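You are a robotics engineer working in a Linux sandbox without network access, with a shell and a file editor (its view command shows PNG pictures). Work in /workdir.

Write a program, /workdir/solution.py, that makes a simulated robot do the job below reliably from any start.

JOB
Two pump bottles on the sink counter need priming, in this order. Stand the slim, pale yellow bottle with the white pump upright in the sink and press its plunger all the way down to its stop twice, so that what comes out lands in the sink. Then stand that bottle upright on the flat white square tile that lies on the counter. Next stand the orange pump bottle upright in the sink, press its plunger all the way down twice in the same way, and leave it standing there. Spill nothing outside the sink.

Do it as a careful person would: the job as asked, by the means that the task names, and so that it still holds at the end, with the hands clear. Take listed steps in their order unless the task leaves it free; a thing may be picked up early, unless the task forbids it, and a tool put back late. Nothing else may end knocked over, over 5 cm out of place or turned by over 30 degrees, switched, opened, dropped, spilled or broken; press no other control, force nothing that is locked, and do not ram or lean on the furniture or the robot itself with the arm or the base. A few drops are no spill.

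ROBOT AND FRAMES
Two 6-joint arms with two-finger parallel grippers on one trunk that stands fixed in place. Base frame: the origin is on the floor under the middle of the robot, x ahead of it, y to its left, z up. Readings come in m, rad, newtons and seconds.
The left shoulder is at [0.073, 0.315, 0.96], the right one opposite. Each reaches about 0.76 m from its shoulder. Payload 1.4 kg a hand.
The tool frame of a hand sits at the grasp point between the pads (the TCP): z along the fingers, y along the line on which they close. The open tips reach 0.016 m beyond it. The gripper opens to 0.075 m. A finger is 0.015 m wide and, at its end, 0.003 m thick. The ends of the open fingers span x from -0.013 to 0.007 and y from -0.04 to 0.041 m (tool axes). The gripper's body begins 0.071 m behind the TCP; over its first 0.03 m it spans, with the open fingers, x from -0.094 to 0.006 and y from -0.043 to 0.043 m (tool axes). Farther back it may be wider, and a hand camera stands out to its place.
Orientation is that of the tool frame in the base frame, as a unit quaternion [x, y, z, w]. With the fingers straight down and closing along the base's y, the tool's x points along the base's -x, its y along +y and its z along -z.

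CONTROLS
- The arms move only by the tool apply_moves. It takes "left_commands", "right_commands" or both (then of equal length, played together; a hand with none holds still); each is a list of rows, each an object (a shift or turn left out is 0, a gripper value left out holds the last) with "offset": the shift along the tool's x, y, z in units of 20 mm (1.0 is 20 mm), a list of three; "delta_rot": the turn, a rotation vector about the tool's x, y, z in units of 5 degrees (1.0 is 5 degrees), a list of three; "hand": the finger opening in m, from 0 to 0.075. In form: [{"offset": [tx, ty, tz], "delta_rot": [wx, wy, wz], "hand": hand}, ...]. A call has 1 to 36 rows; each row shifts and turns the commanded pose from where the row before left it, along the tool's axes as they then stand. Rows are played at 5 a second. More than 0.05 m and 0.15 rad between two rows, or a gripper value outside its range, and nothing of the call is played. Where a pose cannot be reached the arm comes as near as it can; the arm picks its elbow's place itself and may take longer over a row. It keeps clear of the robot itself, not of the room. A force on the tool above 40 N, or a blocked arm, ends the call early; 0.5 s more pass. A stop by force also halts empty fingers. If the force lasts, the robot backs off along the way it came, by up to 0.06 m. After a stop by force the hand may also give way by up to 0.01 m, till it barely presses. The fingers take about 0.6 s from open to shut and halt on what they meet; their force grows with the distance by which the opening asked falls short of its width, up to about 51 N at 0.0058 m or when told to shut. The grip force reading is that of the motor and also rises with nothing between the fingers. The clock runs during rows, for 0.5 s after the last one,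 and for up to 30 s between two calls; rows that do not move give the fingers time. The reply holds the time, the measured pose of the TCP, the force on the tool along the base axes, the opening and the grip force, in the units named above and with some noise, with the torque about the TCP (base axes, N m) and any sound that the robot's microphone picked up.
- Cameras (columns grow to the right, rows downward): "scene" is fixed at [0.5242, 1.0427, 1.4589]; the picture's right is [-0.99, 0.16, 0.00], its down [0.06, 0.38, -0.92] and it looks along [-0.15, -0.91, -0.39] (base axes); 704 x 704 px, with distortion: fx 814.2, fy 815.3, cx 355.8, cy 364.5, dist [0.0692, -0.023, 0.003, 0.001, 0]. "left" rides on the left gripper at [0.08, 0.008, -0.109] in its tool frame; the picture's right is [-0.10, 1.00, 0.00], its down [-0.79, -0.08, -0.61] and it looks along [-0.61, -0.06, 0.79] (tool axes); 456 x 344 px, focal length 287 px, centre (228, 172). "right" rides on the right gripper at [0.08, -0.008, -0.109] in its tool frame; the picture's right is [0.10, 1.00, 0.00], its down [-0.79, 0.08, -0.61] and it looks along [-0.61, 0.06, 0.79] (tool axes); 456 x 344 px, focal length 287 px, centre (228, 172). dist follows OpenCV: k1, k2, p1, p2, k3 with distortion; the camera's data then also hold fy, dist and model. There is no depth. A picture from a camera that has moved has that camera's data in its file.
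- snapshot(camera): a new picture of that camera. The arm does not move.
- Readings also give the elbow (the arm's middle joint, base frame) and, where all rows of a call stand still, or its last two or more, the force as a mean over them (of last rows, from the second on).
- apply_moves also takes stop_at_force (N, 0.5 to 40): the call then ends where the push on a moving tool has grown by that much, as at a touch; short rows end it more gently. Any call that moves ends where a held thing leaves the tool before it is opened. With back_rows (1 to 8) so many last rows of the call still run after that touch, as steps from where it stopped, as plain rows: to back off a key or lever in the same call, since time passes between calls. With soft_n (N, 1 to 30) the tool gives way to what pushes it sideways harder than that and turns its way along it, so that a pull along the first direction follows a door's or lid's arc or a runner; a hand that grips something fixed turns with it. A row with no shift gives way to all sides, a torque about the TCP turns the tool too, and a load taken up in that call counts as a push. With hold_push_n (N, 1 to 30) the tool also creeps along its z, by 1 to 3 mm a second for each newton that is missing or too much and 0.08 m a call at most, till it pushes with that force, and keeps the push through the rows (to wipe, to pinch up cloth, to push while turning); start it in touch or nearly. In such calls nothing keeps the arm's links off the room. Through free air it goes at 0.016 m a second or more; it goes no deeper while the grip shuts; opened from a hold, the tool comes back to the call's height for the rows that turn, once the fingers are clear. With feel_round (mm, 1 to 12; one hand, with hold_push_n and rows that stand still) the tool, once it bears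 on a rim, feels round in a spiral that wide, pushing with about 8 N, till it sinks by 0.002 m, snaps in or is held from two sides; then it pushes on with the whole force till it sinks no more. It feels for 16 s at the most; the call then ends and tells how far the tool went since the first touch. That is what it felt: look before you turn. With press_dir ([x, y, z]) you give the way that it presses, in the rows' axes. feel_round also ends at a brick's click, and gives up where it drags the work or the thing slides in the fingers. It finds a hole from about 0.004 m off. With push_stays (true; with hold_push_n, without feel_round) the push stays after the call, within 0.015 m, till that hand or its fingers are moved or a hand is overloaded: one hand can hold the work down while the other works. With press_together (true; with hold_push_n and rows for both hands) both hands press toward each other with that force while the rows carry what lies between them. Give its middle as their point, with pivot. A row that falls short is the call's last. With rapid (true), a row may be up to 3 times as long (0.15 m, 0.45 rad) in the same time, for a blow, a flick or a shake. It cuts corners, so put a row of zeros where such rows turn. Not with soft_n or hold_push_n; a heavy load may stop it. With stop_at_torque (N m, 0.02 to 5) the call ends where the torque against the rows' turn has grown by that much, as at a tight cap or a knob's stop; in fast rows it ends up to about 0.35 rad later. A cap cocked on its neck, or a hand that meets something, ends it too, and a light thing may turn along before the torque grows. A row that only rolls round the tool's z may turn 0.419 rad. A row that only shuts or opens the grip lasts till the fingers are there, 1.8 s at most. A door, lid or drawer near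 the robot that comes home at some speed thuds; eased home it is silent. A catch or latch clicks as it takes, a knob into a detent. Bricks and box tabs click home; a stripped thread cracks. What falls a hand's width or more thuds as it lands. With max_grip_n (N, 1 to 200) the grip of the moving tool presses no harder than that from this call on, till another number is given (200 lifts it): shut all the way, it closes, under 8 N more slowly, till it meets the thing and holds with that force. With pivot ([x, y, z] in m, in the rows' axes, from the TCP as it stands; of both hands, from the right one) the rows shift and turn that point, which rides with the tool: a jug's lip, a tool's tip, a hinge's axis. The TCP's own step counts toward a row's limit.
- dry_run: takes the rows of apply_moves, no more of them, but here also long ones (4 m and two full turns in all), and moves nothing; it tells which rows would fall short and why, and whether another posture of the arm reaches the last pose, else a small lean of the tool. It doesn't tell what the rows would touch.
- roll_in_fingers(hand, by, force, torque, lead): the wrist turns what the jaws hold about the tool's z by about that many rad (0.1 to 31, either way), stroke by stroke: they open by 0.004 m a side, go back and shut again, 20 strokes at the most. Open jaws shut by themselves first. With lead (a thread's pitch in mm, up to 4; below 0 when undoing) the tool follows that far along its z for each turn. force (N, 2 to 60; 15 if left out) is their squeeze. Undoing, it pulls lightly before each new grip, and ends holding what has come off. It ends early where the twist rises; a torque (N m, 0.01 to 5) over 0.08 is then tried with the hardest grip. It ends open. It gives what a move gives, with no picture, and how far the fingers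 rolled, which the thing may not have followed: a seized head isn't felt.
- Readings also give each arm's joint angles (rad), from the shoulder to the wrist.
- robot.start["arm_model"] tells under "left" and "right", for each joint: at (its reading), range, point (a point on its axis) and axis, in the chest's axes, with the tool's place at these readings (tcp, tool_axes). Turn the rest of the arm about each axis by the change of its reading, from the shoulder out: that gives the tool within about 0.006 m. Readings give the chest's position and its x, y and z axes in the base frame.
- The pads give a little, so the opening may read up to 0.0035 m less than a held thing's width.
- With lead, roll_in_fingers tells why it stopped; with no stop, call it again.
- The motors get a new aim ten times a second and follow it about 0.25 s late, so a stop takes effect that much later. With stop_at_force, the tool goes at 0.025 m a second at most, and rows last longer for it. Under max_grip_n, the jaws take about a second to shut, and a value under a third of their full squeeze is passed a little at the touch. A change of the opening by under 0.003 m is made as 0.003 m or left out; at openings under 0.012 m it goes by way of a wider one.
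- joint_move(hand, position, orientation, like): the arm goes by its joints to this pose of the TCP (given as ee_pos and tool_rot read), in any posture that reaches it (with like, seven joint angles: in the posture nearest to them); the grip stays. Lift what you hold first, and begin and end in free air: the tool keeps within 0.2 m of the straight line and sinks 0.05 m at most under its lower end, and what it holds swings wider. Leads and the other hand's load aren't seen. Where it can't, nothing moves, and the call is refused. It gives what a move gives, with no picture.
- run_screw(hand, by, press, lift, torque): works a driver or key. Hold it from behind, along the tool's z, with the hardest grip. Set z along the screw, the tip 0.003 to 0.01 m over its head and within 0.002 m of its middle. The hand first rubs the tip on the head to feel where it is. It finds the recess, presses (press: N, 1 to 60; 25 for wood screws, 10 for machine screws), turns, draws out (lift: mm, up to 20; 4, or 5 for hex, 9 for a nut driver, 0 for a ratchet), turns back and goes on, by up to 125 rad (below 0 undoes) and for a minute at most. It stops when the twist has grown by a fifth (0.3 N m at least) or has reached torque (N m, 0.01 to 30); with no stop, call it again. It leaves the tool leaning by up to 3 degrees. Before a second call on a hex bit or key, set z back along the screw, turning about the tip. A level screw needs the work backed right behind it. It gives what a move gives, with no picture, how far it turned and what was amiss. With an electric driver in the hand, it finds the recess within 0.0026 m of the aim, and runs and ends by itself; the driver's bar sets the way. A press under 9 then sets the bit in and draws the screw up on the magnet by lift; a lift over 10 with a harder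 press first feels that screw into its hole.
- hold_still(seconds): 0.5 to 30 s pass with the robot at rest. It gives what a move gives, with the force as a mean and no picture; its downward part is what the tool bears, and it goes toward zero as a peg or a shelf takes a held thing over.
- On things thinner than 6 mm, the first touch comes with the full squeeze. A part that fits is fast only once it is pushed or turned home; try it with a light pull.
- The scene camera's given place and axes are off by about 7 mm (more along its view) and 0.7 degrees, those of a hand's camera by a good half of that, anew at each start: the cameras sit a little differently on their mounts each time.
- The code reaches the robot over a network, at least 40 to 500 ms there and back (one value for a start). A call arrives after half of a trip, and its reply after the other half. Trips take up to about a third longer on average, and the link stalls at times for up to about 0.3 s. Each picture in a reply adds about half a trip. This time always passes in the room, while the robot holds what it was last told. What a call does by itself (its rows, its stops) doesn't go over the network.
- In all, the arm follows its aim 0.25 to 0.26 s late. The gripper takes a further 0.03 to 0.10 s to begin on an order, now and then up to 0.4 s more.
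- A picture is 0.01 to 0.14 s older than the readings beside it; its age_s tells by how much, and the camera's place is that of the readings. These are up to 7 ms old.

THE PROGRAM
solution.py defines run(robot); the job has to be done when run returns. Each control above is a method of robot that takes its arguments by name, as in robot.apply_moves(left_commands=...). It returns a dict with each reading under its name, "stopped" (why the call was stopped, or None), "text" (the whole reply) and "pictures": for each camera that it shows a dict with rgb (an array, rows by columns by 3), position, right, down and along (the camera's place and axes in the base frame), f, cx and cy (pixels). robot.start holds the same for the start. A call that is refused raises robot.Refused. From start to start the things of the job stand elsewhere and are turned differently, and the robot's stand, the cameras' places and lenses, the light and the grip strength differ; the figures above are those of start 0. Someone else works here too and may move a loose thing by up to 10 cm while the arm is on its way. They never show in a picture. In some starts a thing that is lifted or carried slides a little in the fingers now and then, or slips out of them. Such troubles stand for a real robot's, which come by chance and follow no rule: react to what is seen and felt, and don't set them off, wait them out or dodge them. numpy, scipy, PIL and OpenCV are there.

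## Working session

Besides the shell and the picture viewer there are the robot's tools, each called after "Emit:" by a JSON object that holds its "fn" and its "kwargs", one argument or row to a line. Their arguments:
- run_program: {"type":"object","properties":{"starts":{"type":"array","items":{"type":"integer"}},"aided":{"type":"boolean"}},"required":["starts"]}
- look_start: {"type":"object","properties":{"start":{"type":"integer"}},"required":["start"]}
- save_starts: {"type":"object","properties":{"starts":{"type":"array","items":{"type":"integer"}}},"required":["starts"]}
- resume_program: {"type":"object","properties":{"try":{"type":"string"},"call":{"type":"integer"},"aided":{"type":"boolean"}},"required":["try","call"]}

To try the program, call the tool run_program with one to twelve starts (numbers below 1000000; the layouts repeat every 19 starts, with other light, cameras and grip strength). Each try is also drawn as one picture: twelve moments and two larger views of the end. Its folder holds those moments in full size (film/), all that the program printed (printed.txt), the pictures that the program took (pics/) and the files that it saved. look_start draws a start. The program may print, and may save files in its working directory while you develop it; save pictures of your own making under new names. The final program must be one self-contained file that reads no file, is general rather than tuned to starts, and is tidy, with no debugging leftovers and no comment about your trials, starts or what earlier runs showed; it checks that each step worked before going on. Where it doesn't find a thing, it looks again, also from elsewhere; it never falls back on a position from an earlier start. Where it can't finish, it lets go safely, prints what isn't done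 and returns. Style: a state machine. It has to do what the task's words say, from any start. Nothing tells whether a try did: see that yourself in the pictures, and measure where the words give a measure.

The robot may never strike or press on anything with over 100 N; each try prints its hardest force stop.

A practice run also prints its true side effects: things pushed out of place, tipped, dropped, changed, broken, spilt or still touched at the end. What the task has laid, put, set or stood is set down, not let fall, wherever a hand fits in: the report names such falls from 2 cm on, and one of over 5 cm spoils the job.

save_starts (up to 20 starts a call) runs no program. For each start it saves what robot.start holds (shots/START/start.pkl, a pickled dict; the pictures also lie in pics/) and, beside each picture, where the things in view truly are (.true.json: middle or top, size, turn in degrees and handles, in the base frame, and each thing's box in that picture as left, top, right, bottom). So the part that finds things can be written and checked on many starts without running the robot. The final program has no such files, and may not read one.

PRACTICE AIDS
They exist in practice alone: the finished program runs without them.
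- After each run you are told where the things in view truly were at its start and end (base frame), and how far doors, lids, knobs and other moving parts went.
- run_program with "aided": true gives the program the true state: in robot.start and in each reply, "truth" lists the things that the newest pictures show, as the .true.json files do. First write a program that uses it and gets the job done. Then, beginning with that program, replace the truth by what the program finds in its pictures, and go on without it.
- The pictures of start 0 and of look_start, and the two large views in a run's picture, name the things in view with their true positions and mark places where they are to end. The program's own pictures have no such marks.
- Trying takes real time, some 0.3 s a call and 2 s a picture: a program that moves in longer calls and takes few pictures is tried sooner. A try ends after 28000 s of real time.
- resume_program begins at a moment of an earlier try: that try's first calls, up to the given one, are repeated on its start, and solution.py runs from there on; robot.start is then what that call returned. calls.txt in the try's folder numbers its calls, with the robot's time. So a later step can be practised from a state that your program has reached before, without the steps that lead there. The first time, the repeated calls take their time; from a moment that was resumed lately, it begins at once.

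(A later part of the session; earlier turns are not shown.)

```bash
cd /workdir; cat > dev/lg.py <<'E'
import pickle,sys,numpy as np,re
from scipy.spatial.transform import Rotation as Rot
L=pickle.load(open('runs/'+sys.argv[1]+'/log.pkl','rb'));pat=sys.argv[2] if len(sys.argv)>2 else ''
lo,hi=(int(sys.argv[3]),int(sys.argv[4])) if len(sys.argv)>3 else (0,9999)
f=lambda v,k=1000,d=0:'['+' '.join(f'{x*k:.{d}f}' for x in v)+']'
for i,e in enumerate(L):
    if e['kind']!='move' or not re.search(pat,e['tag']) or not lo<=i<=hi: continue
    r=e['r'];s=e['side'];p=np.array(r[s+'_ee_pos']);R=Rot.from_quat(r[s+'_tool_rot']).as_matrix()
    o=f"{i} {r['t']} {s[0]} {e['tag'][-22:]} p{f(p)} e{f(p-e['aim'][0])} r{f(Rot.from_matrix(e['aim'][1].T@R).as_rotvec(),57.3,1)} L{e['load']:.1f} w{r[s+'_gripper_width']*1000:.1f}"
    n='cleanser bottle' if 'yellow' in e.get('bottle','') else 'shower oil bottle'
    T=e['truth']
    if n in T and n+' pump' in T:
        ax=-np.array(T[n+' pump']['axis']);c=np.array(T[n]['centre']);h=T[n]['size'][2]
        o+=f" | foot{f(c-ax*h/2)} ax{f(ax[:2],57.3)} col-tcp{f(c+ax*(h/2-.006)-p)} pump{T[n+' pump']['now']*1000:.1f}"
    if 'press' in e['tag']: o+=f" Fz{r[s+'_wrist_force'][2]}"
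    extra=[f'{k}:{v}' for k,v in r.items() if not re.match('left|right|chest|t$|text|truth|pictures',k) and v]
    print(o,*extra)
E
python3 dev/lg.py 007_start2 '' 0 80 | sed 's/-0\([] ]\)/0\1/g'
```

```text
1 2.4 l survey/rise/move p[261 302 1098] e[1 0 -2] r[-0.1 0.5 0.2] L0.0 w75.0 | foot[539 266 880] ax[0 0] col-tcp[278 -36 -51] pump-0.0
2 4.8 r survey/rise/move p[262 -298 1097] e[2 1 -3] r[-0.1 0.3 -0.1] L0.0 w75.0 | foot[539 266 880] ax[0 0] col-tcp[277 564 -50] pump-0.0
3 6.7 l /look_toward/park/move p[234 201 1100] e[1 1 0] r[-0.1 -0.1 -0.2] L0.0 w75.0 | foot[539 266 880] ax[0 0] col-tcp[305 65 -53] pump-0.0
5 8.4 l /look_toward/park/move p[258 273 1099] e[0 1 -1] r[-0.3 0.1 0.2] L0.0 w75.0 | foot[539 266 880] ax[0 0] col-tcp[281 -7 -53] pump-0.0
7 10.2 l /look_toward/park/move p[253 351 1099] e[0 0 -1] r[-0.2 0.0 0.3] L0.0 w75.0 | foot[539 266 880] ax[0 0] col-tcp[286 -85 -53] pump-0.0
9 12.2 r /look_toward/park/move p[232 -201 1099] e[-1 -1 -1] r[-0.4 0.2 -0.2] L0.0 w75.0 | foot[539 266 880] ax[0 0] col-tcp[307 467 -53] pump-0.0
11 13.9 r /look_toward/park/move p[259 -272 1099] e[1 0 -1] r[0.1 0.2 0.3] L0.0 w75.0 | foot[539 266 880] ax[0 0] col-tcp[280 538 -52] pump-0.0
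13 15.8 r /look_toward/park/move p[253 -352 1100] e[0 0 0] r[0.6 -0.0 0.2] L0.0 w75.0 | foot[539 266 880] ax[0 0] col-tcp[286 618 -53] pump-0.0
15 17.4 l h_for_collar/park/move p[260 286 1099] e[0 0 -1] r[-0.1 0.1 -0.3] L0.0 w75.0 | foot[539 266 880] ax[0 0] col-tcp[279 -20 -52] pump-0.0
16 19.4 l /reach_for_collar/move p[418 275 1080] e[-2 0 3] r[-0.0 0.0 -0.2] L0.0 w75.0 | foot[539 266 880] ax[0 0] col-tcp[122 -9 -33] pump-0.0
18 20.8 l /reach_for_collar/move p[490 270 1060] e[-4 1 -1] r[-0.1 0.6 -0.0] L0.0 w75.0 | foot[539 266 880] ax[0 0] col-tcp[49 -4 -14] pump-0.0
20 22.5 l /reach_for_collar/move p[534 267 1045] e[-5 1 -1] r[-0.1 0.6 -0.0] L0.0 w75.0 | foot[539 266 880] ax[0 0] col-tcp[5 -1 1] pump-0.0
21 23.2 l each_for_collar/settle p[541 267 1048] e[2 1 1] r[-0.2 -0.4 -0.2] L0.0 w75.0 | foot[539 266 880] ax[0 0] col-tcp[-2 -1 -1] pump-0.0
22 24.0 l each_for_collar/settle p[541 266 1048] e[2 0 2] r[-0.1 -0.4 -0.0] L0.0 w75.0 | foot[539 266 880] ax[0 0] col-tcp[-2 0 -2] pump-0.0
23 24.8 l each_for_collar/settle p[540 266 1048] e[1 0 1] r[0.0 -0.5 0.2] L0.0 w75.0 | foot[539 266 880] ax[0 0] col-tcp[-1 0 -1] pump-0.0
24 25.5 l each_for_collar/settle p[538 266 1046] e[-1 0 0] r[-0.1 0.5 -0.1] L0.0 w75.0 | foot[539 266 880] ax[0 0] col-tcp[1 0 0] pump-0.0
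26 27.7 l pick/grip p[538 265 1046] e[-1 -1 0] r[0.2 0.2 -0.0] L0.0 w29.0 | foot[535 252 882] ax[1 5] col-tcp[0 2 2] pump1.3
27 29.3 l pick/move p[538 266 1080] e[-1 0 -1] r[-0.0 -0.1 -0.2] L1.7 w29.0 | foot[536 253 914] ax[1 5] col-tcp[0 2 1] pump1.3
29 33.0 l carry/move p[620 34 1084] e[-4 1 6] r[-0.0 -0.3 -0.2] L1.7 w29.0 | foot[651 20 919] ax[-10 5] col-tcp[1 0 -1] pump1.3
30 35.4 l set_down/move p[647 22 931] e[-2 1 6] r[0.1 -0.4 0.1] L1.7 w29.0 | foot[654 23 764] ax[-2 0] col-tcp[1 2 -1] pump1.3
32 36.9 l set_down/move p[652 18 910] e[-1 0 6] r[-0.2 -0.3 0.3] L1.7 w29.0 | foot[655 20 742] ax[-1 0] col-tcp[1 2 0] pump1.3
33 37.8 l set_down/settle p[655 18 906] e[1 -1 2] r[0.1 -0.4 0.1] L1.7 w29.0 | foot[657 20 737] ax[0 0] col-tcp[2 2 -1] pump1.3
34 39.6 l set_down/move p[655 18 892] e[1 0 0] r[0.2 -0.0 -0.2] L0.0 w29.0 | foot[656 19 724] ax[0 1] col-tcp[1 3 0] pump1.3
35 40.3 l set_down/move p[654 18 891] e[0 -1 1] r[0.2 -0.0 -0.2] L-0.7 w29.0 | foot[656 19 724] ax[0 1] col-tcp[2 3 1] pump1.3
36 41.1 l set_down/move p[654 18 891] e[0 0 0] r[0.2 -0.0 -0.2] L0.0 w29.0 | foot[656 19 724] ax[0 1] col-tcp[2 2 0] pump1.3
37 45.9 l set_down/release/grip p[654 17 892] e[0 -1 1] r[0.2 -0.2 -0.2] L0.0 w75.0 | foot[656 19 724] ax[0 0] col-tcp[2 2 -1] pump-0.0
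39 47.8 l pump/move p[647 23 944] e[0 0 -14] r[-0.4 1.0 0.4] L0.0 w75.0 | foot[656 19 724] ax[0 0] col-tcp[9 -4 -54] pump-0.0
40 48.6 l pump/settle p[647 23 957] e[0 0 -1] r[0.1 0.2 0.1] L0.0 w75.0 | foot[656 19 724] ax[0 0] col-tcp[9 -4 -67] pump-0.0
41 50.1 l pump/grip p[647 24 958] e[0 1 0] r[0.3 0.1 -0.1] L0.0 w0.0 | foot[656 19 724] ax[0 0] col-tcp[9 -5 -68] pump-0.0
42 51.3 l pump/move p[647 24 951] e[0 1 2] r[0.3 0.2 -0.1] L0.0 w0.0 | foot[656 19 724] ax[0 0] col-tcp[9 -5 -61] pump-0.0
43 52.1 l pump/settle p[648 24 951] e[1 1 2] r[-0.2 -0.1 -0.1] L0.0 w0.0 | foot[656 19 724] ax[0 0] col-tcp[8 -5 -61] pump-0.0
44 52.9 l pump/settle p[647 24 948] e[0 0 -1] r[-0.0 0.1 -0.1] L0.0 w0.0 | foot[656 19 724] ax[0 0] col-tcp[9 -5 -57] pump-0.0
46 54.1 l pump/press/push/move p[649 22 947] e[2 -1 5] r[-0.1 -1.1 -0.0] L-1.0 w0.0 | foot[656 19 724] ax[0 0] col-tcp[7 -3 -57] pump-0.0 Fz2.2
47 55.4 l pump/press/push/move p[646 22 944] e[-2 -1 2] r[0.1 0.0 -0.1] L-4.0 w0.0 | foot[656 19 724] ax[0 0] col-tcp[10 -3 -54] pump1.4 Fz2.5
48 56.5 l pump/press/push/move p[642 25 942] e[-5 2 -1] r[-0.0 1.5 -0.2] L-7.0 w0.0 | foot[656 19 724] ax[0 0] col-tcp[14 -6 -51] pump2.8 Fz3.7
49 57.7 l pump/press/push/move p[644 24 938] e[-3 1 -4] r[0.1 1.5 -0.0] L-10.0 w0.0 | foot[656 19 724] ax[0 0] col-tcp[12 -6 -47] pump5.3 Fz9.5
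50 58.9 l pump/press/push/move p[646 23 933] e[-1 0 -5] r[0.2 1.2 -0.0] L-13.0 w0.0 | foot[656 19 724] ax[0 0] col-tcp[10 -4 -42] pump8.0 Fz11.7
51 60.0 l pump/press/push/move p[649 22 928] e[2 -1 -5] r[0.2 0.3 -0.1] L-16.0 w0.0 | foot[656 19 724] ax[0 0] col-tcp[7 -3 -37] pump11.4 Fz13.4
52 61.2 l pump/press/push/move p[649 22 922] e[1 -1 -5] r[0.2 0.1 0.1] L-19.0 w0.0 | foot[656 19 724] ax[0 0] col-tcp[7 -3 -32] pump13.0 Fz17.4
53 62.4 l pump/press/push/move p[650 21 921] e[3 -2 -2] r[0.3 -1.1 0.2] L-22.0 w0.0 | foot[656 19 724] ax[0 0] col-tcp[6 -2 -30] pump13.0 Fz20.7
55 63.8 l pump/press/push/move p[652 21 926] e[4 -2 6] r[0.1 -1.6 0.1] L-16.5 w0.0 | foot[656 19 724] ax[0 0] col-tcp[4 -2 -36] pump12.0 Fz14.4
56 65.2 l pump/press/push/move p[652 23 932] e[4 0 6] r[-0.1 -1.9 -0.1] L-11.0 w0.0 | foot[656 19 724] ax[0 0] col-tcp[5 -4 -42] pump8.1 Fz10.4
57 66.5 l pump/press/push/move p[650 23 940] e[2 0 8] r[0.0 -1.7 -0.0] L-5.5 w0.0 | foot[656 19 724] ax[0 0] col-tcp[7 -4 -50] pump3.9 Fz4.8
58 67.9 l pump/press/push/move p[646 25 946] e[-1 2 6] r[-0.1 -0.5 -0.1] L-1.8 w0.0 | foot[656 19 724] ax[0 0] col-tcp[10 -6 -56] pump0.1 Fz0.0
59 69.4 l pump/move p[649 25 964] e[1 2 6] r[-0.2 -0.7 -0.2] L0.0 w0.0 | foot[656 19 724] ax[0 0] col-tcp[7 -6 -74] pump-0.0
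60 70.5 l pump/move p[648 24 950] e[0 1 1] r[-0.1 0.1 -0.0] L0.0 w0.0 | foot[656 19 724] ax[0 0] col-tcp[8 -5 -60] pump-0.0
62 72.0 l pump/press/push/move p[652 22 947] e[4 -1 5] r[-0.1 -1.2 -0.0] L-1.0 w0.0 | foot[656 19 724] ax[0 0] col-tcp[5 -3 -56] pump0.0 Fz3.7
63 73.2 l pump/press/push/move p[649 22 944] e[2 -1 1] r[-0.2 -0.6 -0.1] L-4.0 w0.0 | foot[656 19 724] ax[0 0] col-tcp[7 -3 -53] pump2.1 Fz5.7
64 74.3 l pump/press/push/move p[646 24 939] e[-1 1 -3] r[-0.0 0.4 0.0] L-7.0 w0.0 | foot[656 19 724] ax[0 0] col-tcp[10 -5 -49] pump4.6 Fz5.8
65 75.5 l pump/press/push/move p[644 24 935] e[-4 1 -4] r[-0.1 1.1 0.1] L-10.0 w0.0 | foot[656 19 724] ax[0 0] col-tcp[12 -5 -45] pump6.4 Fz6.9
66 76.7 l pump/press/push/move p[645 24 931] e[-2 1 -4] r[-0.0 0.8 0.1] L-13.0 w0.0 | foot[656 19 724] ax[0 0] col-tcp[11 -5 -41] pump8.8 Fz11.1
67 77.8 l pump/press/push/move p[647 23 927] e[0 0 -4] r[0.0 0.4 0.1] L-16.0 w0.0 | foot[656 19 724] ax[0 0] col-tcp[9 -4 -37] pump11.8 Fz15.9
68 79.0 l pump/press/push/move p[647 23 922] e[0 0 -5] r[0.1 0.5 -0.1] L-19.0 w0.0 | foot[656 19 724] ax[0 0] col-tcp[9 -4 -31] pump13.0 Fz17.6
70 80.4 l pump/press/push/move p[653 20 928] e[6 -3 6] r[0.0 -1.8 -0.0] L-14.2 w0.0 | foot[656 19 724] ax[0 0] col-tcp[3 -1 -37] pump10.8 Fz12.5
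71 81.8 l pump/press/push/move p[652 22 934] e[4 -1 6] r[0.1 -2.0 0.1] L-9.5 w0.0 | foot[656 19 724] ax[0 0] col-tcp[4 -3 -44] pump7.1 Fz9.2
72 83.1 l pump/press/push/move p[650 22 941] e[3 -1 7] r[0.1 -1.8 -0.1] L-4.8 w0.0 | foot[656 19 724] ax[0 0] col-tcp[6 -3 -51] pump3.3 Fz4.9
73 84.5 l pump/press/push/move p[644 26 947] e[-3 3 5] r[0.0 0.2 -0.1] L-1.5 w0.0 | foot[656 19 724] ax[0 0] col-tcp[12 -7 -56] pump-0.0 Fz1.7
74 85.9 l pump/move p[648 24 959] e[1 1 1] r[0.0 -0.3 -0.1] L0.0 w0.0 | foot[656 19 724] ax[0 0] col-tcp[8 -5 -69] pump-0.0
75 87.8 l pump/grip p[648 24 960] e[1 1 1] r[-0.0 -0.2 -0.0] L0.0 w74.5 | foot[656 19 724] ax[0 0] col-tcp[8 -5 -69] pump-0.0
76 89.6 l pump/move p[654 18 898] e[0 1 6] r[0.0 -0.3 -0.4] L0.0 w74.5 | foot[656 19 724] ax[0 0] col-tcp[2 1 -8] pump-0.0
80 91.4 l recover p[654 18 898] e[0 1 6] r[0.0 -0.3 -0.4] L0.0 w74.5 | foot[656 19 724] ax[0 0] col-tcp[2 1 -8] pump-0.0
```

```bash
cd /workdir && ls && ls src dev runs && cat src/10_base.py src/30_arm.py
```

```text
dev
pics
runs
shots
solution.py
src
start0
v
dev:
fake.py
harness.py
lg.py
lib0.py
model0.py
reach.py
truth_eyes.py
vw.py

runs:
002_start0
003_start0
004_start0
005_start1
006_start1
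007_start2
007_start22

src:
10_base.py
30_arm.py
35_hand.py
40_job.py
"""Prime two pump bottles in the sink and stand the first one on the tile.

A state machine (Job) drives two soft arms (Arm). Everything is located with
the hand cameras (View), by fitting the things' shapes to the pictures.
Lengths are in m, angles in rad and forces in N, in the base frame.
"""
from dataclasses import dataclass
from enum import Enum, auto

import cv2
import numpy as np
from scipy.spatial.transform import Rotation

UP = np.array([0.0, 0.0, 1.0])
DEG = np.pi / 180

# Dimensions of the furniture.
COUNTER_Z = 0.88
COUNTER_THICKNESS = 0.03
SINK_Z = 0.724
SINK_HALF = np.array([0.165, 0.225])    # the opening in the counter
FLOOR_HALF = np.array([0.13, 0.19])     # the flat part of the sink's floor
LEDGE_WIDTH = 0.08                      # the counter in front of the opening
TILE_HALF = 0.05
TILE_Z = COUNTER_Z + 0.008

# Dimensions of a pump, from the top of its collar.
COLLAR_RADIUS = 0.014
COLLAR_HEIGHT = 0.018
HEAD_HEIGHT = 0.032
STROKE = 0.013
GRIP_DEPTH = 0.006

# The hands.
OPEN = 0.075
FINGERTIP = np.array([0.005, 0.0, 0.016])   # lowest point of the tilted fingers
JOINT_STIFFNESS = np.array([80.0, 80.0, 80.0, 10.0, 10.0, 10.0])    # N m / rad
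ELBOW_STRAIGHTEST = 0.55


class Trouble(Exception):
    """A step did not work."""


@dataclass(eq=False)
class Bottle:
    name: str
    radius: float
    height: float               # from the foot to the top of the collar
    weight: float
    foot: np.ndarray = None     # where it was last seen standing
    strokes: int = 0            # full strokes pumped so far

    @property
    def grip_height(self):
        return self.height - GRIP_DEPTH


# ---------------------------------------------------------------- geometry

def unit(v):
    return v / np.linalg.norm(v, axis=-1, keepdims=True)


def turn(vector):
    return Rotation.from_rotvec(vector).as_matrix()


def turn_vector(matrix):
    return Rotation.from_matrix(matrix).as_rotvec()


def ahead(heading):
    return np.array([np.cos(heading), np.sin(heading), 0.0])


def hand_axes(heading, tilt):
    """Tool axes with the fingers tilted from straight down toward a heading."""
    return turn(heading * UP) @ turn([0.0, np.pi - tilt, 0.0])


def flat_distance(a, b):
    return np.hypot(a[0] - b[0], a[1] - b[1])


# -------------------------------------------------------------------- arms

class Chain:
    """Kinematics of one arm."""

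    def __init__(self, model, chest):
        used = np.linalg.norm(model["axis"], axis=1) > 0.5
        self.rest = np.array(model["at"])[used]
        self.axes = unit(np.array(model["axis"])[used])
        self.points = np.array(model["point"])[used] + chest
        self.limits = np.array(model["range"])[used] + [0.05, -0.05]
        self.limits[2, 0] = ELBOW_STRAIGHTEST
        self.tcp = np.array(model["tcp"]) + chest
        self.tool = turn(turn_vector(np.array(model["tool_axes"]).T))

    def forward(self, joints):
        """Position, axes and Jacobian of the tool."""
        rot, shift, axes, points = np.eye(3), np.zeros(3), [], []
        turns = turn(self.axes * (joints - self.rest)[:, None])
        for axis, point, step in zip(self.axes, self.points, turns):
            axes.append(rot @ axis)
            points.append(rot @ point + shift)
            shift = shift + rot @ (point - step @ point)
            rot = rot @ step
        pos = rot @ self.tcp + shift
        jacobian = np.hstack([np.cross(axes, pos - np.array(points)), axes]).T
        return pos, rot @ self.tool, jacobian

    def inverse(self, pos, rot):
        """Joint angles nearest to a pose, and whether they reach it."""
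        joints = self.rest.copy()
        for _ in range(30):
            now, axes, jacobian = self.forward(joints)
            error = np.r_[pos - now, turn_vector(rot @ axes.T)]
            if np.linalg.norm(error) < 2e-5:
                return joints, True
            step = np.linalg.solve(jacobian.T @ jacobian + 1e-5 * np.eye(6), jacobian.T @ error)
            step *= min(1.0, 0.5 / np.abs(step).max())
            joints = np.clip(joints + step, *self.limits.T)
        return joints, False


class Arm:
    """One arm, with its sag under load and its crooked readings taken out."""

    def __init__(self, robot, side):
        self.robot, self.side = robot, side
        self.reading = robot.start
        self.chain = Chain(robot.start["arm_model"][side], np.array(robot.start["chest position"]))
        self.base = self.chain.points[0] * [1, 1, 0]
        self.outward = np.sign(self.base[1])
        self.skew = np.eye(3)           # true tool axes, in the read ones
        self.sent = self.read_pose()    # the pose that the rows have led to
        self.aim = self.read_pose()     # the read pose that is wanted
        self.load = 0.0                 # upward force that the hand is to exert
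        self.trim = np.zeros(6)         # joint offsets against friction

    def read_pose(self):
        return (np.array(self.reading[self.side + "_ee_pos"]),
                Rotation.from_quat(self.reading[self.side + "_tool_rot"]).as_matrix())

    @property
    def pos(self):
        return self.read_pose()[0]

    @property
    def rot(self):
        return self.read_pose()[1] @ self.skew

    @property
    def opening(self):
        return self.reading[self.side + "_gripper_width"]

    @property
    def heading(self):
        return np.arctan2(-self.rot[0, 1], self.rot[1, 1])

    def bearing(self, point):
        return np.arctan2(point[1] - self.base[1], point[0] - self.base[0])

    def reaches(self, pos, rot):
        return self.chain.inverse(pos, rot @ self.skew.T)[1]

    def command(self, pos, rot, load, trim):
        """The pose to ask for so that the soft joints end at a read pose."""
        joints = self.chain.inverse(pos, rot)[0]
        give = self.chain.forward(joints)[2][2] * load / JOINT_STIFFNESS
        return self.chain.forward(joints + give + trim)[:2]

    def play(self, poses, openings=None):
        """Send one row for each commanded pose."""
        rows = []
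        for index, (pos, rot) in enumerate(poses):
            last_pos, last_rot = self.sent
            rows.append({"offset": (last_rot.T @ (pos - last_pos) / 0.02).tolist(),
                         "delta_rot": (turn_vector(last_rot.T @ rot) / (5 * DEG)).tolist()})
            if openings is not None:
                rows[-1]["hand"] = float(openings[index])
            self.sent = pos, rot
        for first in range(0, len(rows), 36):
            self.reading = self.robot.apply_moves(**{self.side + "_commands": rows[first:first + 36]})
            if self.reading["stopped"]:
                self.forget_commands()
                raise Trouble(f"the {self.side} arm was stopped: {self.reading['stopped']}")

    def forget_commands(self):
        self.sent = self.aim = self.read_pose()
        self.load, self.trim = 0.0, np.zeros(6)

    def move(self, *waypoints, load=None, speed=0.16, keep_trim=False):
        """Go through (position, axes) waypoints, easing in and out."""
        load = self.load if load is None else load
        trim = self.trim if keep_trim else np.zeros(6)
        path = [self.aim] + [(pos, rot @ self.skew.T) for pos, rot in waypoints]
        legs = [(b[0] - a[0], turn_vector(a[1].T @ b[1])) for a, b in zip(path, path[1:])]
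        times = np.cumsum([0.0] + [max(np.linalg.norm(shift) / speed, np.linalg.norm(spin) / 0.5, 1e-3)
                                   for shift, spin in legs])
        count = int(np.ceil(5 * max(times[-1], abs(load - self.load) / 10)))
        pace = np.r_[0.5, np.ones(count - 1), 0.5] if count > 1 else np.ones(1)
        poses = []
        for part in np.cumsum(pace) / pace.sum():
            along = np.interp(part * times[-1], times, np.arange(len(path)))
            leg = min(int(along), len(legs) - 1)
            poses.append(self.command(path[leg][0] + (along - leg) * legs[leg][0],
                                      path[leg][1] @ turn((along - leg) * legs[leg][1]),
                                      self.load + part * (load - self.load),
                                      self.trim + part * (trim - self.trim)))
        self.aim, self.load, self.trim = path[-1], load, trim
        self.play(poses)

    def miss(self):
        """Shift and turn from the read pose to the wanted one."""
        pos, rot = self.read_pose()
        return np.r_[self.aim[0] - pos, turn_vector(self.aim[1] @ rot.T)]

    def add_trim(self, miss):
        jacobian = self.chain.forward(self.chain.inverse(*self.aim)[0])[2]
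        self.trim = np.clip(self.trim + np.linalg.solve(jacobian, miss), -0.06, 0.06)

    def settle(self, within=0.0015):
        """Work off the error that friction has left."""
        for _ in range(4):
            miss = self.miss()
            if np.linalg.norm(miss[:3]) < within and np.linalg.norm(miss[3:]) < DEG:
                return
            self.add_trim(0.8 * miss)
            self.play([self.command(*self.aim, self.load, self.trim)])
        if np.linalg.norm(self.miss()[:3]) > 0.008:
            raise Trouble(f"the {self.side} hand does not get to its place")

    def grip(self, *openings):
        """Stand still and take the fingers through these openings."""
        self.play([self.sent] * len(openings), openings)
```

```bash
cd /workdir && cat src/35_hand.py src/40_job.py
```

```text
class Hand(Arm):
    """An arm with its camera and its standard moves."""

    def look(self):
        return self.robot.snapshot(camera=self.side)

    def rise(self):
        """Back away from the counter, then come up over it."""
        bearing = self.bearing(self.pos)
        self.move((self.base + 0.19 * ahead(bearing) + (self.pos[2] + 0.04) * UP, hand_axes(bearing, 0.0)),
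                  self.lookout(bearing))

    def lookout(self, bearing):
        """A pose in front of the counter from which the camera overlooks it."""
        return self.base + 0.2 * ahead(bearing) + (COUNTER_Z + 0.22) * UP, hand_axes(bearing, 30 * DEG)

    def park(self, bearing=0.0):
        now = self.bearing(self.pos)
        self.move(*[self.lookout(angle) for angle in np.linspace(now, bearing, 4)])

    def look_toward(self, bearing):
        self.park(bearing)
        return self.look()

    def release(self):
        """Open slowly at first, so that a leaning bottle rights itself gently."""
        width = self.opening
        self.grip(*np.minimum(width + np.array([0.001, 0.004, 0.008, 0.012, 0.018, 0.026]), OPEN), OPEN, OPEN)


# ----------------------------------------------------------- state machine

LIFT = 0.035                # a carried bottle's foot above the counter
SINK_TILTS = np.arange(40, 49, 2) * DEG     # steep enough for the camera to clear the ledge
COUNTER_TILTS = np.arange(42, 76, 3) * DEG
HAND_CLEARANCE = 0.11       # from the other bottle's axis to the hand's middle line
FLEX = 0.0003               # m / N by which the readings overstate a press
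STROKES = 2
MAX_TROUBLES = 6


class State(Enum):
    SURVEY = auto()
    FIND = auto()
    PLAN = auto()
    PICK = auto()
    CARRY = auto()
    SET_DOWN = auto()
    PUMP = auto()
    CHECK = auto()
    RECOVER = auto()
    GIVE_UP = auto()
    DONE = auto()


class Place(Enum):
    SINK = auto()
    LEDGE = auto()      # where one hand leaves a bottle for the other
    TILE = auto()


@dataclass
class Hold:
    """A bottle's foot and axis in the frame of the hand that holds it."""
    foot: np.ndarray
    axis: np.ndarray

    @classmethod
    def planned(cls, bottle, tilt):
        axis = hand_axes(0.0, tilt).T @ UP
        return cls(-bottle.grip_height * axis, axis)

    def pose(self, foot, heading, lean=0.0):
        """The hand's pose that puts the foot there; a lean swings the top back."""
        forward = unit(np.cross([0.0, 1.0, 0.0], self.axis))
        upright = np.array([forward, np.cross(self.axis, forward), self.axis])
        rot = turn(heading * UP) @ turn([0.0, -lean, 0.0]) @ upright
        return foot - rot @ self.foot, rot


@dataclass
class Trip:
    """One pick and place."""
    place: Place
    tilt: float
    pick_heading: float
    goal: np.ndarray
    goal_heading: float


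class Job:
    def __init__(self, robot):
        self.left, self.right = Hand(robot, "left"), Hand(robot, "right")
        self.yellow = Bottle("pale yellow bottle", 0.0185, 0.173, 1.7)
        self.orange = Bottle("orange bottle", 0.026, 0.178, 3.3)
        self.to_do = [self.yellow, self.orange]
        self.hand = self.left   # the hand at work
        self.at_bottle = False  # whether its fingers are about the bottle
        self.sink = self.tile = self.trip = self.hold = None
        self.troubles = 0

    def run(self):
        steps = {State.SURVEY: self.survey, State.FIND: self.find, State.PLAN: self.plan,
                 State.PICK: self.pick, State.CARRY: self.carry, State.SET_DOWN: self.set_down,
                 State.PUMP: self.pump, State.CHECK: self.check, State.RECOVER: self.recover,
                 State.GIVE_UP: self.give_up}
        state = State.SURVEY
        while state is not State.DONE:
            try:
                state = steps[state]()
            except Trouble as trouble:
                print(f"{state.name}: {trouble}")
                self.troubles += 1
                state = State.RECOVER if self.troubles <= MAX_TROUBLES else State.GIVE_UP

    @property
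    def bottle(self):
        return self.to_do[0]

    @property
    def other(self):
        return self.orange if self.bottle is self.yellow else self.yellow

    # States. Each returns the next one or raises Trouble.

    def survey(self):
        """Raise both hands and find the sink, the bottles and the tile."""
        for hand in (self.left, self.right):
            hand.rise()
        views = [hand.look_toward(hand.outward * angle * DEG)
                 for hand in (self.left, self.right) for angle in (-30, -8, 15)]
        self.sink = find_sink(views)
        self.tile = find_tile(views)
        for bottle in self.to_do:
            bottle.foot = find_bottle(views, bottle)
        return State.PLAN

    def find(self):
        views = [self.hand.look_toward(self.hand.bearing(self.bottle.foot))]
        self.bottle.foot = find_bottle(views, self.bottle)
        return State.GIVE_UP if self.bottle.foot is None else State.PLAN

    def plan(self):
        """Choose the next step from where the bottle stands."""
        bottle = self.bottle
        primed = bottle.strokes >= STROKES
        if not primed and self.in_sink(bottle.foot):
            return State.PUMP
        place = Place.TILE if primed and bottle is self.yellow else Place.SINK
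        if primed and (self.on_tile if place is Place.TILE else self.in_sink)(bottle.foot):
            return State.CHECK
        hands = sorted((self.left, self.right), key=lambda hand: flat_distance(hand.base, bottle.foot))
        for stop in (place, Place.LEDGE):
            for hand in hands:
                self.trip = self.plan_trip(hand, stop)
                if self.trip:
                    self.take_turn(hand)
                    return State.PICK
        raise Trouble(f"no hand can get at the {bottle.name}")

    def pick(self):
        """Grip the bottle by its collar and lift it."""
        hand, bottle, trip = self.hand, self.bottle, self.trip
        self.reach_for_collar(trip.pick_heading, trip.tilt)
        hand.grip(0.05, 0.036, 0.0, 0.0, 0.0)
        self.hold = Hold.planned(bottle, trip.tilt)
        self.check_grip()
        hand.move(self.carry_pose(bottle.foot + LIFT * UP, trip.pick_heading), load=bottle.weight, speed=0.05)
        self.check_hold()
        return State.CARRY

    def carry(self):
        """Bring the bottle over its goal, low and round the other bottle."""
        hand, trip, start = self.hand, self.trip, self.bottle.foot
        level = COUNTER_Z + LIFT

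        def over(x, y, heading=None):
            foot = np.array([x, y, level])
            return self.carry_pose(foot, hand.bearing(foot) if heading is None else heading)

        path = [self.carry_pose(np.r_[start[:2], z], trip.pick_heading)
                for z in np.arange(level, start[2] + LIFT + 0.02, -0.04)[::-1]]
        if trip.place is Place.TILE:
            radius = 0.26
            for bearing in np.linspace(hand.bearing(start), hand.bearing(trip.goal) + 22 * DEG, 3):
                path.append(over(*(hand.base + radius * ahead(bearing))[:2]))
            pos, rot = path[-1]
            path[-1] = pos + 0.02 * UP, hand_axes(bearing, 32 * DEG)
            hand.move(*path, speed=0.12)
            self.tile = trip.goal = find_tile([hand.look()])
            path = [over(*(hand.base + radius * ahead(hand.bearing(trip.goal)))[:2])]
        elif start[0] < trip.goal[0]:
            path.append(over(start[0], trip.goal[1]))
        elif trip.place is Place.LEDGE:
            path.append(over(trip.goal[0], start[1]))
        hand.move(*path, over(*trip.goal[:2], trip.goal_heading), speed=0.12)
        self.check_grip()
        return State.SET_DOWN

    def set_down(self):
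        """Lower the bottle until it bears on its foot, then let go."""
        hand, bottle, trip = self.hand, self.bottle, self.trip
        if trip.place is Place.SINK:
            hand.move(*[self.carry_pose(trip.goal + rise * UP, trip.goal_heading)
                        for rise in (0.15, 0.11, 0.07, LIFT)], speed=0.1)
        self.check_hold()
        pos, rot = self.hold.pose(trip.goal, trip.goal_heading)
        hand.move((pos + 0.012 * UP, rot), speed=0.05)
        hand.settle(0.003)
        hand.move((pos, rot), load=0.0, speed=0.015, keep_trim=True)
        for _ in range(6):
            height = hand.pos[2]
            hand.move((np.r_[pos[:2], height - 0.002], rot), load=hand.load - 0.7, speed=0.02, keep_trim=True)
            if hand.pos[2] > height - 0.0015:
                break
        else:
            raise Trouble(f"the {bottle.name} finds nothing to stand on")
        self.check_grip()
        hand.move((np.r_[pos[:2], hand.pos[2]], rot), load=0.0, keep_trim=True)
        hand.release()
        self.hold, bottle.foot = None, trip.goal
        self.sight_bottle()
        return State.PLAN

    def pump(self):
        """Press the plunger to its stop with the shut fingertips, stroke by stroke."""
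        hand, bottle = self.hand, self.bottle
        heading = hand.heading
        head = bottle.foot + (bottle.height + HEAD_HEIGHT) * UP
        for tilt in np.arange(40, 61, 2) * DEG:
            rot = hand_axes(heading, tilt)
            touch = head - rot @ FINGERTIP
            if hand.reaches(touch + 0.02 * UP, rot):
                break
        beside = hand.pos, hand.rot
        hand.move((touch + 0.016 * UP, rot), speed=0.08)
        hand.settle(0.005)
        hand.grip(0.0, 0.0, 0.0)
        while bottle.strokes < STROKES:
            hand.move((touch + 0.007 * UP, rot), speed=0.03, keep_trim=True)
            hand.settle()
            hand.look()
            self.press(touch, rot)
            bottle.strokes += 1
            hand.move((touch + 0.016 * UP, rot), load=0.0, speed=0.04)
        hand.grip(OPEN, OPEN, OPEN)
        hand.move(beside, speed=0.08)
        self.sight_bottle()
        return State.PLAN

    def check(self):
        """Clear the hand and see from a distance that the bottle is where it belongs."""
        self.withdraw()
        views = [self.hand.look_toward(self.hand.bearing(self.bottle.foot))]
        self.bottle.foot = find_bottle(views, self.bottle)
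        self.to_do.pop(0)
        return State.FIND if self.to_do else State.DONE

    def recover(self):
        self.hand.look()
        self.hand.robot.snapshot(camera="scene")
        self.hand.play([self.hand.sent] * 3)
        self.hand.grip(OPEN, OPEN)
        self.hold = None
        self.withdraw()
        return State.FIND

    def give_up(self):
        return State.DONE

    # Planning.

    def in_sink(self, foot):
        return foot[2] < COUNTER_Z - 0.08 and np.all(np.abs(foot[:2] - self.sink) < FLOOR_HALF - 0.005)

    def on_tile(self, foot):
        return flat_distance(foot, self.tile) < TILE_HALF - self.yellow.radius - 0.005

    def goals(self, hand, place):
        """Spots for the bottle's foot, the best first."""
        x, y = self.sink
        if place is Place.TILE:
            return [self.tile]
        if place is Place.SINK:
            return [np.array([x - short, y + hand.outward * aside, SINK_Z])
                    for short in (0.09, 0.1, 0.108) for aside in (0.13, 0.1, 0.155, 0.07)]
        ledge = [np.array([x - SINK_HALF[0] - LEDGE_WIDTH / 2, aside, COUNTER_Z])
                 for aside in hand.outward * np.arange(0.04, 0.25, 0.02)]
        taker = self.right if hand is self.left else self.left
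        return [spot for spot in ledge if self.clearance(spot, taker.bearing(spot)) > HAND_CLEARANCE + 0.02]

    def clearance(self, foot, heading):
        """Distance from the other bottle to a hand that works at this spot."""
        offset = (self.other.foot - foot)[:2]
        along = np.clip(offset @ ahead(heading)[:2], -0.25, 0.0)
        return np.linalg.norm(offset - along * ahead(heading)[:2])

    def free_heading(self, hand, foot, tilt):
        """A heading from which the hand can hold the bottle at this spot, or None."""
        collar = foot + self.bottle.grip_height * UP
        for swing in (0, 10, -10, 20, -20, 30, -30, 40, -40):
            heading = hand.bearing(foot) + swing * DEG
            if self.clearance(foot, heading) > HAND_CLEARANCE:
                beyond = collar + 0.004 * ahead(heading) + 0.004 * UP
                return heading if hand.reaches(beyond, hand_axes(heading, tilt)) else None
        return None

    def plan_trip(self, hand, place):
        foot = self.bottle.foot
        deep = place is Place.SINK or foot[2] < COUNTER_Z - 0.08
        for goal in self.goals(hand, place):
            for tilt in SINK_TILTS if deep else COUNTER_TILTS:
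                pick_heading = self.free_heading(hand, foot, tilt)
                goal_heading = None if pick_heading is None else self.free_heading(hand, goal, tilt)
                if goal_heading is not None:
                    return Trip(place, tilt, pick_heading, goal, goal_heading)
        return None

    def carry_pose(self, foot, heading):
        """The hand's pose for a foot's place, leaning the bottle only to reach it."""
        for lean in np.arange(0, 31, 2) * DEG:
            pose = self.hold.pose(foot, heading, lean)
            if self.hand.reaches(*pose):
                return pose
        raise Trouble(f"the {self.hand.side} hand cannot carry the bottle that far")

    # Parts of the steps.

    def take_turn(self, hand):
        """Park the hand at work if the other one is to go on."""
        if hand is not self.hand:
            self.withdraw()
            self.hand.park()
            self.hand = hand

    def withdraw(self):
        """Take the open fingers up and back, off the bottle."""
        hand = self.hand
        if self.at_bottle:
            pos, rot, back = hand.pos, hand.rot, -ahead(hand.heading)
            clear = pos + 0.12 * back
            clear[2] = max(pos[2] + 0.04, COUNTER_Z + 0.14)
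            hand.move((pos + 0.04 * back + 0.03 * UP, rot), (clear, rot), load=0.0, speed=0.12)
            self.at_bottle = False
            hand.look()

    def sight_bottle(self):
        """Measure where the bottle stands, from close by."""
        foot, axis = fit_bottle(self.hand.look(), self.bottle, self.bottle.foot, UP)
        if axis[2] < np.cos(8 * DEG):
            raise Trouble(f"the {self.bottle.name} does not stand where it should")
        self.bottle.foot = foot + self.bottle.grip_height * (axis - UP)

    def reach_for_collar(self, heading, tilt):
        """Bring the open fingers about the collar, looking again on the way."""
        hand, bottle = self.hand, self.bottle
        rot = hand_axes(heading, tilt)
        if not self.at_bottle:
            hand.park(hand.bearing(bottle.foot))
            for back, up in ((0.12, 0.03), (0.045, 0.015)):
                hand.move((bottle.foot + (bottle.grip_height + up) * UP - back * ahead(heading), rot))
                self.sight_bottle()
        self.at_bottle = True
        for _ in range(3):
            hand.move((bottle.foot + bottle.grip_height * UP, rot), speed=0.06, keep_trim=True)
            hand.settle()
            self.sight_bottle()
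            if np.linalg.norm(bottle.foot + bottle.grip_height * UP - hand.pos) < 0.003:
                return
        raise Trouble(f"the fingers do not line up with the {bottle.name}")

    def check_grip(self):
        if self.hand.opening < 0.018:
            raise Trouble(f"the {self.bottle.name} is not in the fingers")

    def check_hold(self):
        """Measure how the bottle now sits in the fingers."""
        self.check_grip()
        hand = self.hand
        view = hand.look()
        foot, axis = fit_bottle(view, self.bottle, hand.pos + hand.rot @ self.hold.foot, hand.rot @ self.hold.axis)
        self.hold = Hold(hand.rot.T @ (foot - hand.pos), hand.rot.T @ axis)

    def press(self, touch, rot):
        """One stroke: lean on the head harder and harder, then ease off."""
        hand = self.hand

        def push(force):
            hand.add_trim(0.6 * hand.miss() * [1, 1, 0, 0.5, 0.5, 0.5])
            hand.move((np.r_[touch[:2], min(hand.pos[2], touch[2])], rot), load=-force, speed=0.02, keep_trim=True)

        push(1.0)
        top = hand.pos[2]
        force = 1.0
        while force < 31:
            force += 3.0
            push(force)
            if flat_distance(hand.pos, touch) > 0.012 or top - hand.pos[2] - FLEX * force > STROKE - 0.0015:
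                break
        push(force + 3)
        push(force + 6)
        hand.look()
        for part in (0.75, 0.5, 0.25, 0.08):
            push(part * (force + 6))


def run(robot):
    Job(robot).run()
```

```bash
cd /workdir && cat dev/harness.py dev/truth_eyes.py dev/lg.py dev/vw.py dev/fake.py
```

```text
# ---- development harness
import pickle as _pk, sys as _sys, time as _time
_LOG=[];_TRUE={}
class _Proxy:
    def __init__(s,robot):
        s._r=robot;s.start=robot.start;s.Refused=robot.Refused;s._note(robot.start)
        _LOG.append(dict(kind='start',r=robot.start,tag='start',truth=dict(_TRUE)))
    def _note(s,r):
        for t in r.get('truth') or []: _TRUE[t['name']]=t
    def __getattr__(s,name):
        def call(**kw):
            f=_sys._getframe(1);tags=[];arm=job=None
            while f and f.f_code.co_name!='run':
                if not f.f_code.co_name.startswith('<'): tags.append(f.f_code.co_name)
                o=f.f_locals.get('self')
                if isinstance(o,Arm): arm=o
                if isinstance(o,Job): job=o
                f=f.f_back
            r=getattr(s._r,name)(**kw);s._note(r)
            e=dict(kind='snap' if name=='snapshot' else 'move',name=name,kw=kw,r=r,tag='/'.join(t for t in tags[::-1] if t not in('play','look')),truth=dict(_TRUE),cam=kw.get('camera'),cpu=_time.process_time())
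            if arm: e.update(side=arm.side,aim=arm.aim,sent=arm.sent,load=arm.load,trim=arm.trim,skew=arm.skew,reading=arm.reading if name=='snapshot' else r,mount=getattr(arm,'mount',None))
            if job and job.to_do: e.update(bottle=job.bottle.name,foot=job.bottle.foot,hold=job.hold and (job.hold.foot,job.hold.axis),sink=job.sink,tile=job.tile,goal=job.trip and job.trip.goal)
            _LOG.append(e);return r
        return call
_run=run
def run(robot):
    try: _run(_Proxy(robot))
    finally: _pk.dump(_LOG,open('log.pkl','wb'))
def _tb(bottle):
    n='cleanser bottle' if 'yellow' in bottle.name else 'shower oil bottle'
    c=np.array(_TRUE[n]['centre']);ax=-unit(np.array(_TRUE[n+' pump']['axis']))
    return c-ax*bottle.height/2,ax
def find_sink(views): return np.array(_TRUE['care sink']['top'][:2])
def find_tile(views): return np.r_[_TRUE['white swatch tile']['centre'][:2],TILE_Z]
def find_bottle(views,bottle):
    f,a=_tb(bottle);return f if a[2]>.99 else None
def fit_bottle(view,bottle,foot,axis): return _tb(bottle)
import pickle,sys,numpy as np,re
from scipy.spatial.transform import Rotation as Rot
L=pickle.load(open('runs/'+sys.argv[1]+'/log.pkl','rb'));pat=sys.argv[2] if len(sys.argv)>2 else ''
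lo,hi=(int(sys.argv[3]),int(sys.argv[4])) if len(sys.argv)>3 else (0,9999)
f=lambda v,k=1000,d=0:'['+' '.join(f'{x*k:.{d}f}' for x in v)+']'
for i,e in enumerate(L):
    if e['kind']!='move' or not re.search(pat,e['tag']) or not lo<=i<=hi: continue
    r=e['r'];s=e['side'];p=np.array(r[s+'_ee_pos']);R=Rot.from_quat(r[s+'_tool_rot']).as_matrix()
    o=f"{i} {r['t']} {s[0]} {e['tag'][-22:]} p{f(p)} e{f(p-e['aim'][0])} r{f(Rot.from_matrix(e['aim'][1].T@R).as_rotvec(),57.3,1)} L{e['load']:.1f} w{r[s+'_gripper_width']*1000:.1f}"
    n='cleanser bottle' if 'yellow' in e.get('bottle','') else 'shower oil bottle'
    T=e['truth']
    if n in T and n+' pump' in T:
        ax=-np.array(T[n+' pump']['axis']);c=np.array(T[n]['centre']);h=T[n]['size'][2]
        o+=f" | foot{f(c-ax*h/2)} ax{f(ax[:2],57.3)} col-tcp{f(c+ax*(h/2-.006)-p)} pump{T[n+' pump']['now']*1000:.1f}"
    if 'press' in e['tag']: o+=f" Fz{r[s+'_wrist_force'][2]}"
    extra=[f'{k}:{v}' for k,v in r.items() if not re.match('left|right|chest|t$|text|truth|pictures',k) and v]
    print(o,*extra)
import pickle,numpy as np,cv2,sys
def proj(c,P):
    d=np.atleast_2d(P)-c['position'];z=d@c['along']
    x=d@c['right']/z;y=d@c['down']/z
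    if 'dist' in c:
        k1,k2,p1,p2,k3=c['dist'];r2=x*x+y*y;g=1+k1*r2+k2*r2*r2
        x,y=x*g+2*p1*x*y+p2*(r2+2*x*x),y*g+p1*(r2+2*y*y)+2*p2*x*y
    return np.c_[c['f']*x+c['cx'],c.get('fy',c['f'])*y+c['cy']]
def things(r):
    t=r.get('truth') or []
    return t['things'] if isinstance(t,dict) else t
def sheet(ims,n,path):
    h=max(i.shape[0] for i in ims);w=max(i.shape[1] for i in ims)
    ims=[cv2.copyMakeBorder(i,0,h-i.shape[0],0,w-i.shape[1],0) for i in ims]
    while len(ims)%n: ims.append(ims[0]*0)
    cv2.imwrite(path,np.vstack([np.hstack(ims[i:i+n]) for i in range(0,len(ims),n)]))
def poly(im,c,P,col=(255,0,255),closed=True):
    P=np.array(P)
    if ((P-c['position'])@c['along']).min()<.02: return
    cv2.polylines(im,[np.round((proj(c,P)-.5).clip(-3000,3000)*16).astype(np.int32)],closed,col,1,cv2.LINE_AA,4)
def draw(im,c,t):
    n=t['name']
    if n.endswith('bottle'):
        p=np.array(t['centre']);v=np.cross(p-c['position'],[0,0,1]);v*=t['size'][0]/2/np.linalg.norm(v);u=np.array([0,0,t['size'][2]/2])
        poly(im,c,[p-u-v,p-u+v,p+u+v,p+u,p+u+[0,0,.032],p+u,p+u-v])
    if 'tile' in n:
        a=np.radians(t['yaw'])+np.pi/4+np.arange(4)*np.pi/2
        poly(im,c,np.array(t['centre'])+np.c_[.0707*np.cos(a),.0707*np.sin(a),a*0+.004])
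    if 'sink' in n:
        for z,hx,hy in ((0,.13,.19),(.156,.17,.23)): poly(im,c,np.array(t['top'])+[[hx,hy,z],[-hx,hy,z],[-hx,-hy,z],[hx,-hy,z]],(0,255,0))
if __name__=='__main__':
    L=pickle.load(open(sys.argv[1]+'/log.pkl','rb'));ims=[]
    for i,e in enumerate(L):
        if e['kind']=='snap' and e['cam']!='scene':
            c=e['r']['pictures'][e['cam']];im=c['rgb'][:,:,::-1].copy()
            for t in things(e['r']):
                if len(sys.argv)>2: draw(im,c,t)
            im=im[::-1,::-1].copy();cv2.putText(im,f"{i} {e['cam']} {e['tag']}",(4,14),0,.5,(0,255,255));ims.append(im)
    sheet(ims[eval('np.s_['+(sys.argv[3] if len(sys.argv)>3 else ':')+']')],4,'v/a.png')
# kinematic stand-in to catch coding errors and check planning
import sys,pickle,json,glob,numpy as np,os,time
from scipy.spatial.transform import Rotation as Rot
SINK={3:(.645,-.01),9:(.645,-.01),11:(.645,-.01),12:(.695,.04),15:(.645,.04),16:(.645,-.06),17:(.645,-.01)}
def layout(s):
    T={}
    for f in glob.glob(f'/workdir/shots/{s}/pics/*.true.json'):
        for t in json.load(open(f))['things']: T[t['name']]=t
    if s in SINK: T['care sink']={'name':'care sink','top':[*SINK[s],.724]}
    return T
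if __name__=='__main__':
  sys.path.insert(0,'/workdir');import solution as S
  class R: pass
  for s in range(19):
    r=R();r.start=pickle.load(open(f'/workdir/shots/{s}/start.pkl','rb'));r.Refused=KeyError;T=layout(s)
    j=S.Job(r);j.sink=np.array(T['care sink']['top'][:2]);j.tile=np.r_[T['white swatch tile']['centre'][:2],.888]
    j.yellow.foot=np.r_[T['cleanser bottle']['centre'][:2],.88];j.orange.foot=np.r_[T['shower oil bottle']['centre'][:2],.88]
    def tt(h): j.hand=h
    j.take_turn=tt;out=f'{s}: ';t0=time.time()
    for k in range(12):
        if not j.to_do: break
        st=j.plan()
        if st==S.State.PICK:
            t=j.trip;out+=f"{j.hand.side[0]}>{t.place.name}{t.goal[:2].round(3)} t{t.tilt/S.DEG:.0f} d{(t.pick_heading-j.hand.bearing(j.bottle.foot))/S.DEG:.0f},{(t.goal_heading-j.hand.bearing(t.goal))/S.DEG:.0f} | ";j.bottle.foot=t.goal
        elif st==S.State.PUMP: j.bottle.strokes=2
        else: j.to_do.pop(0)
    print(out,round(time.time()-t0,1))
```

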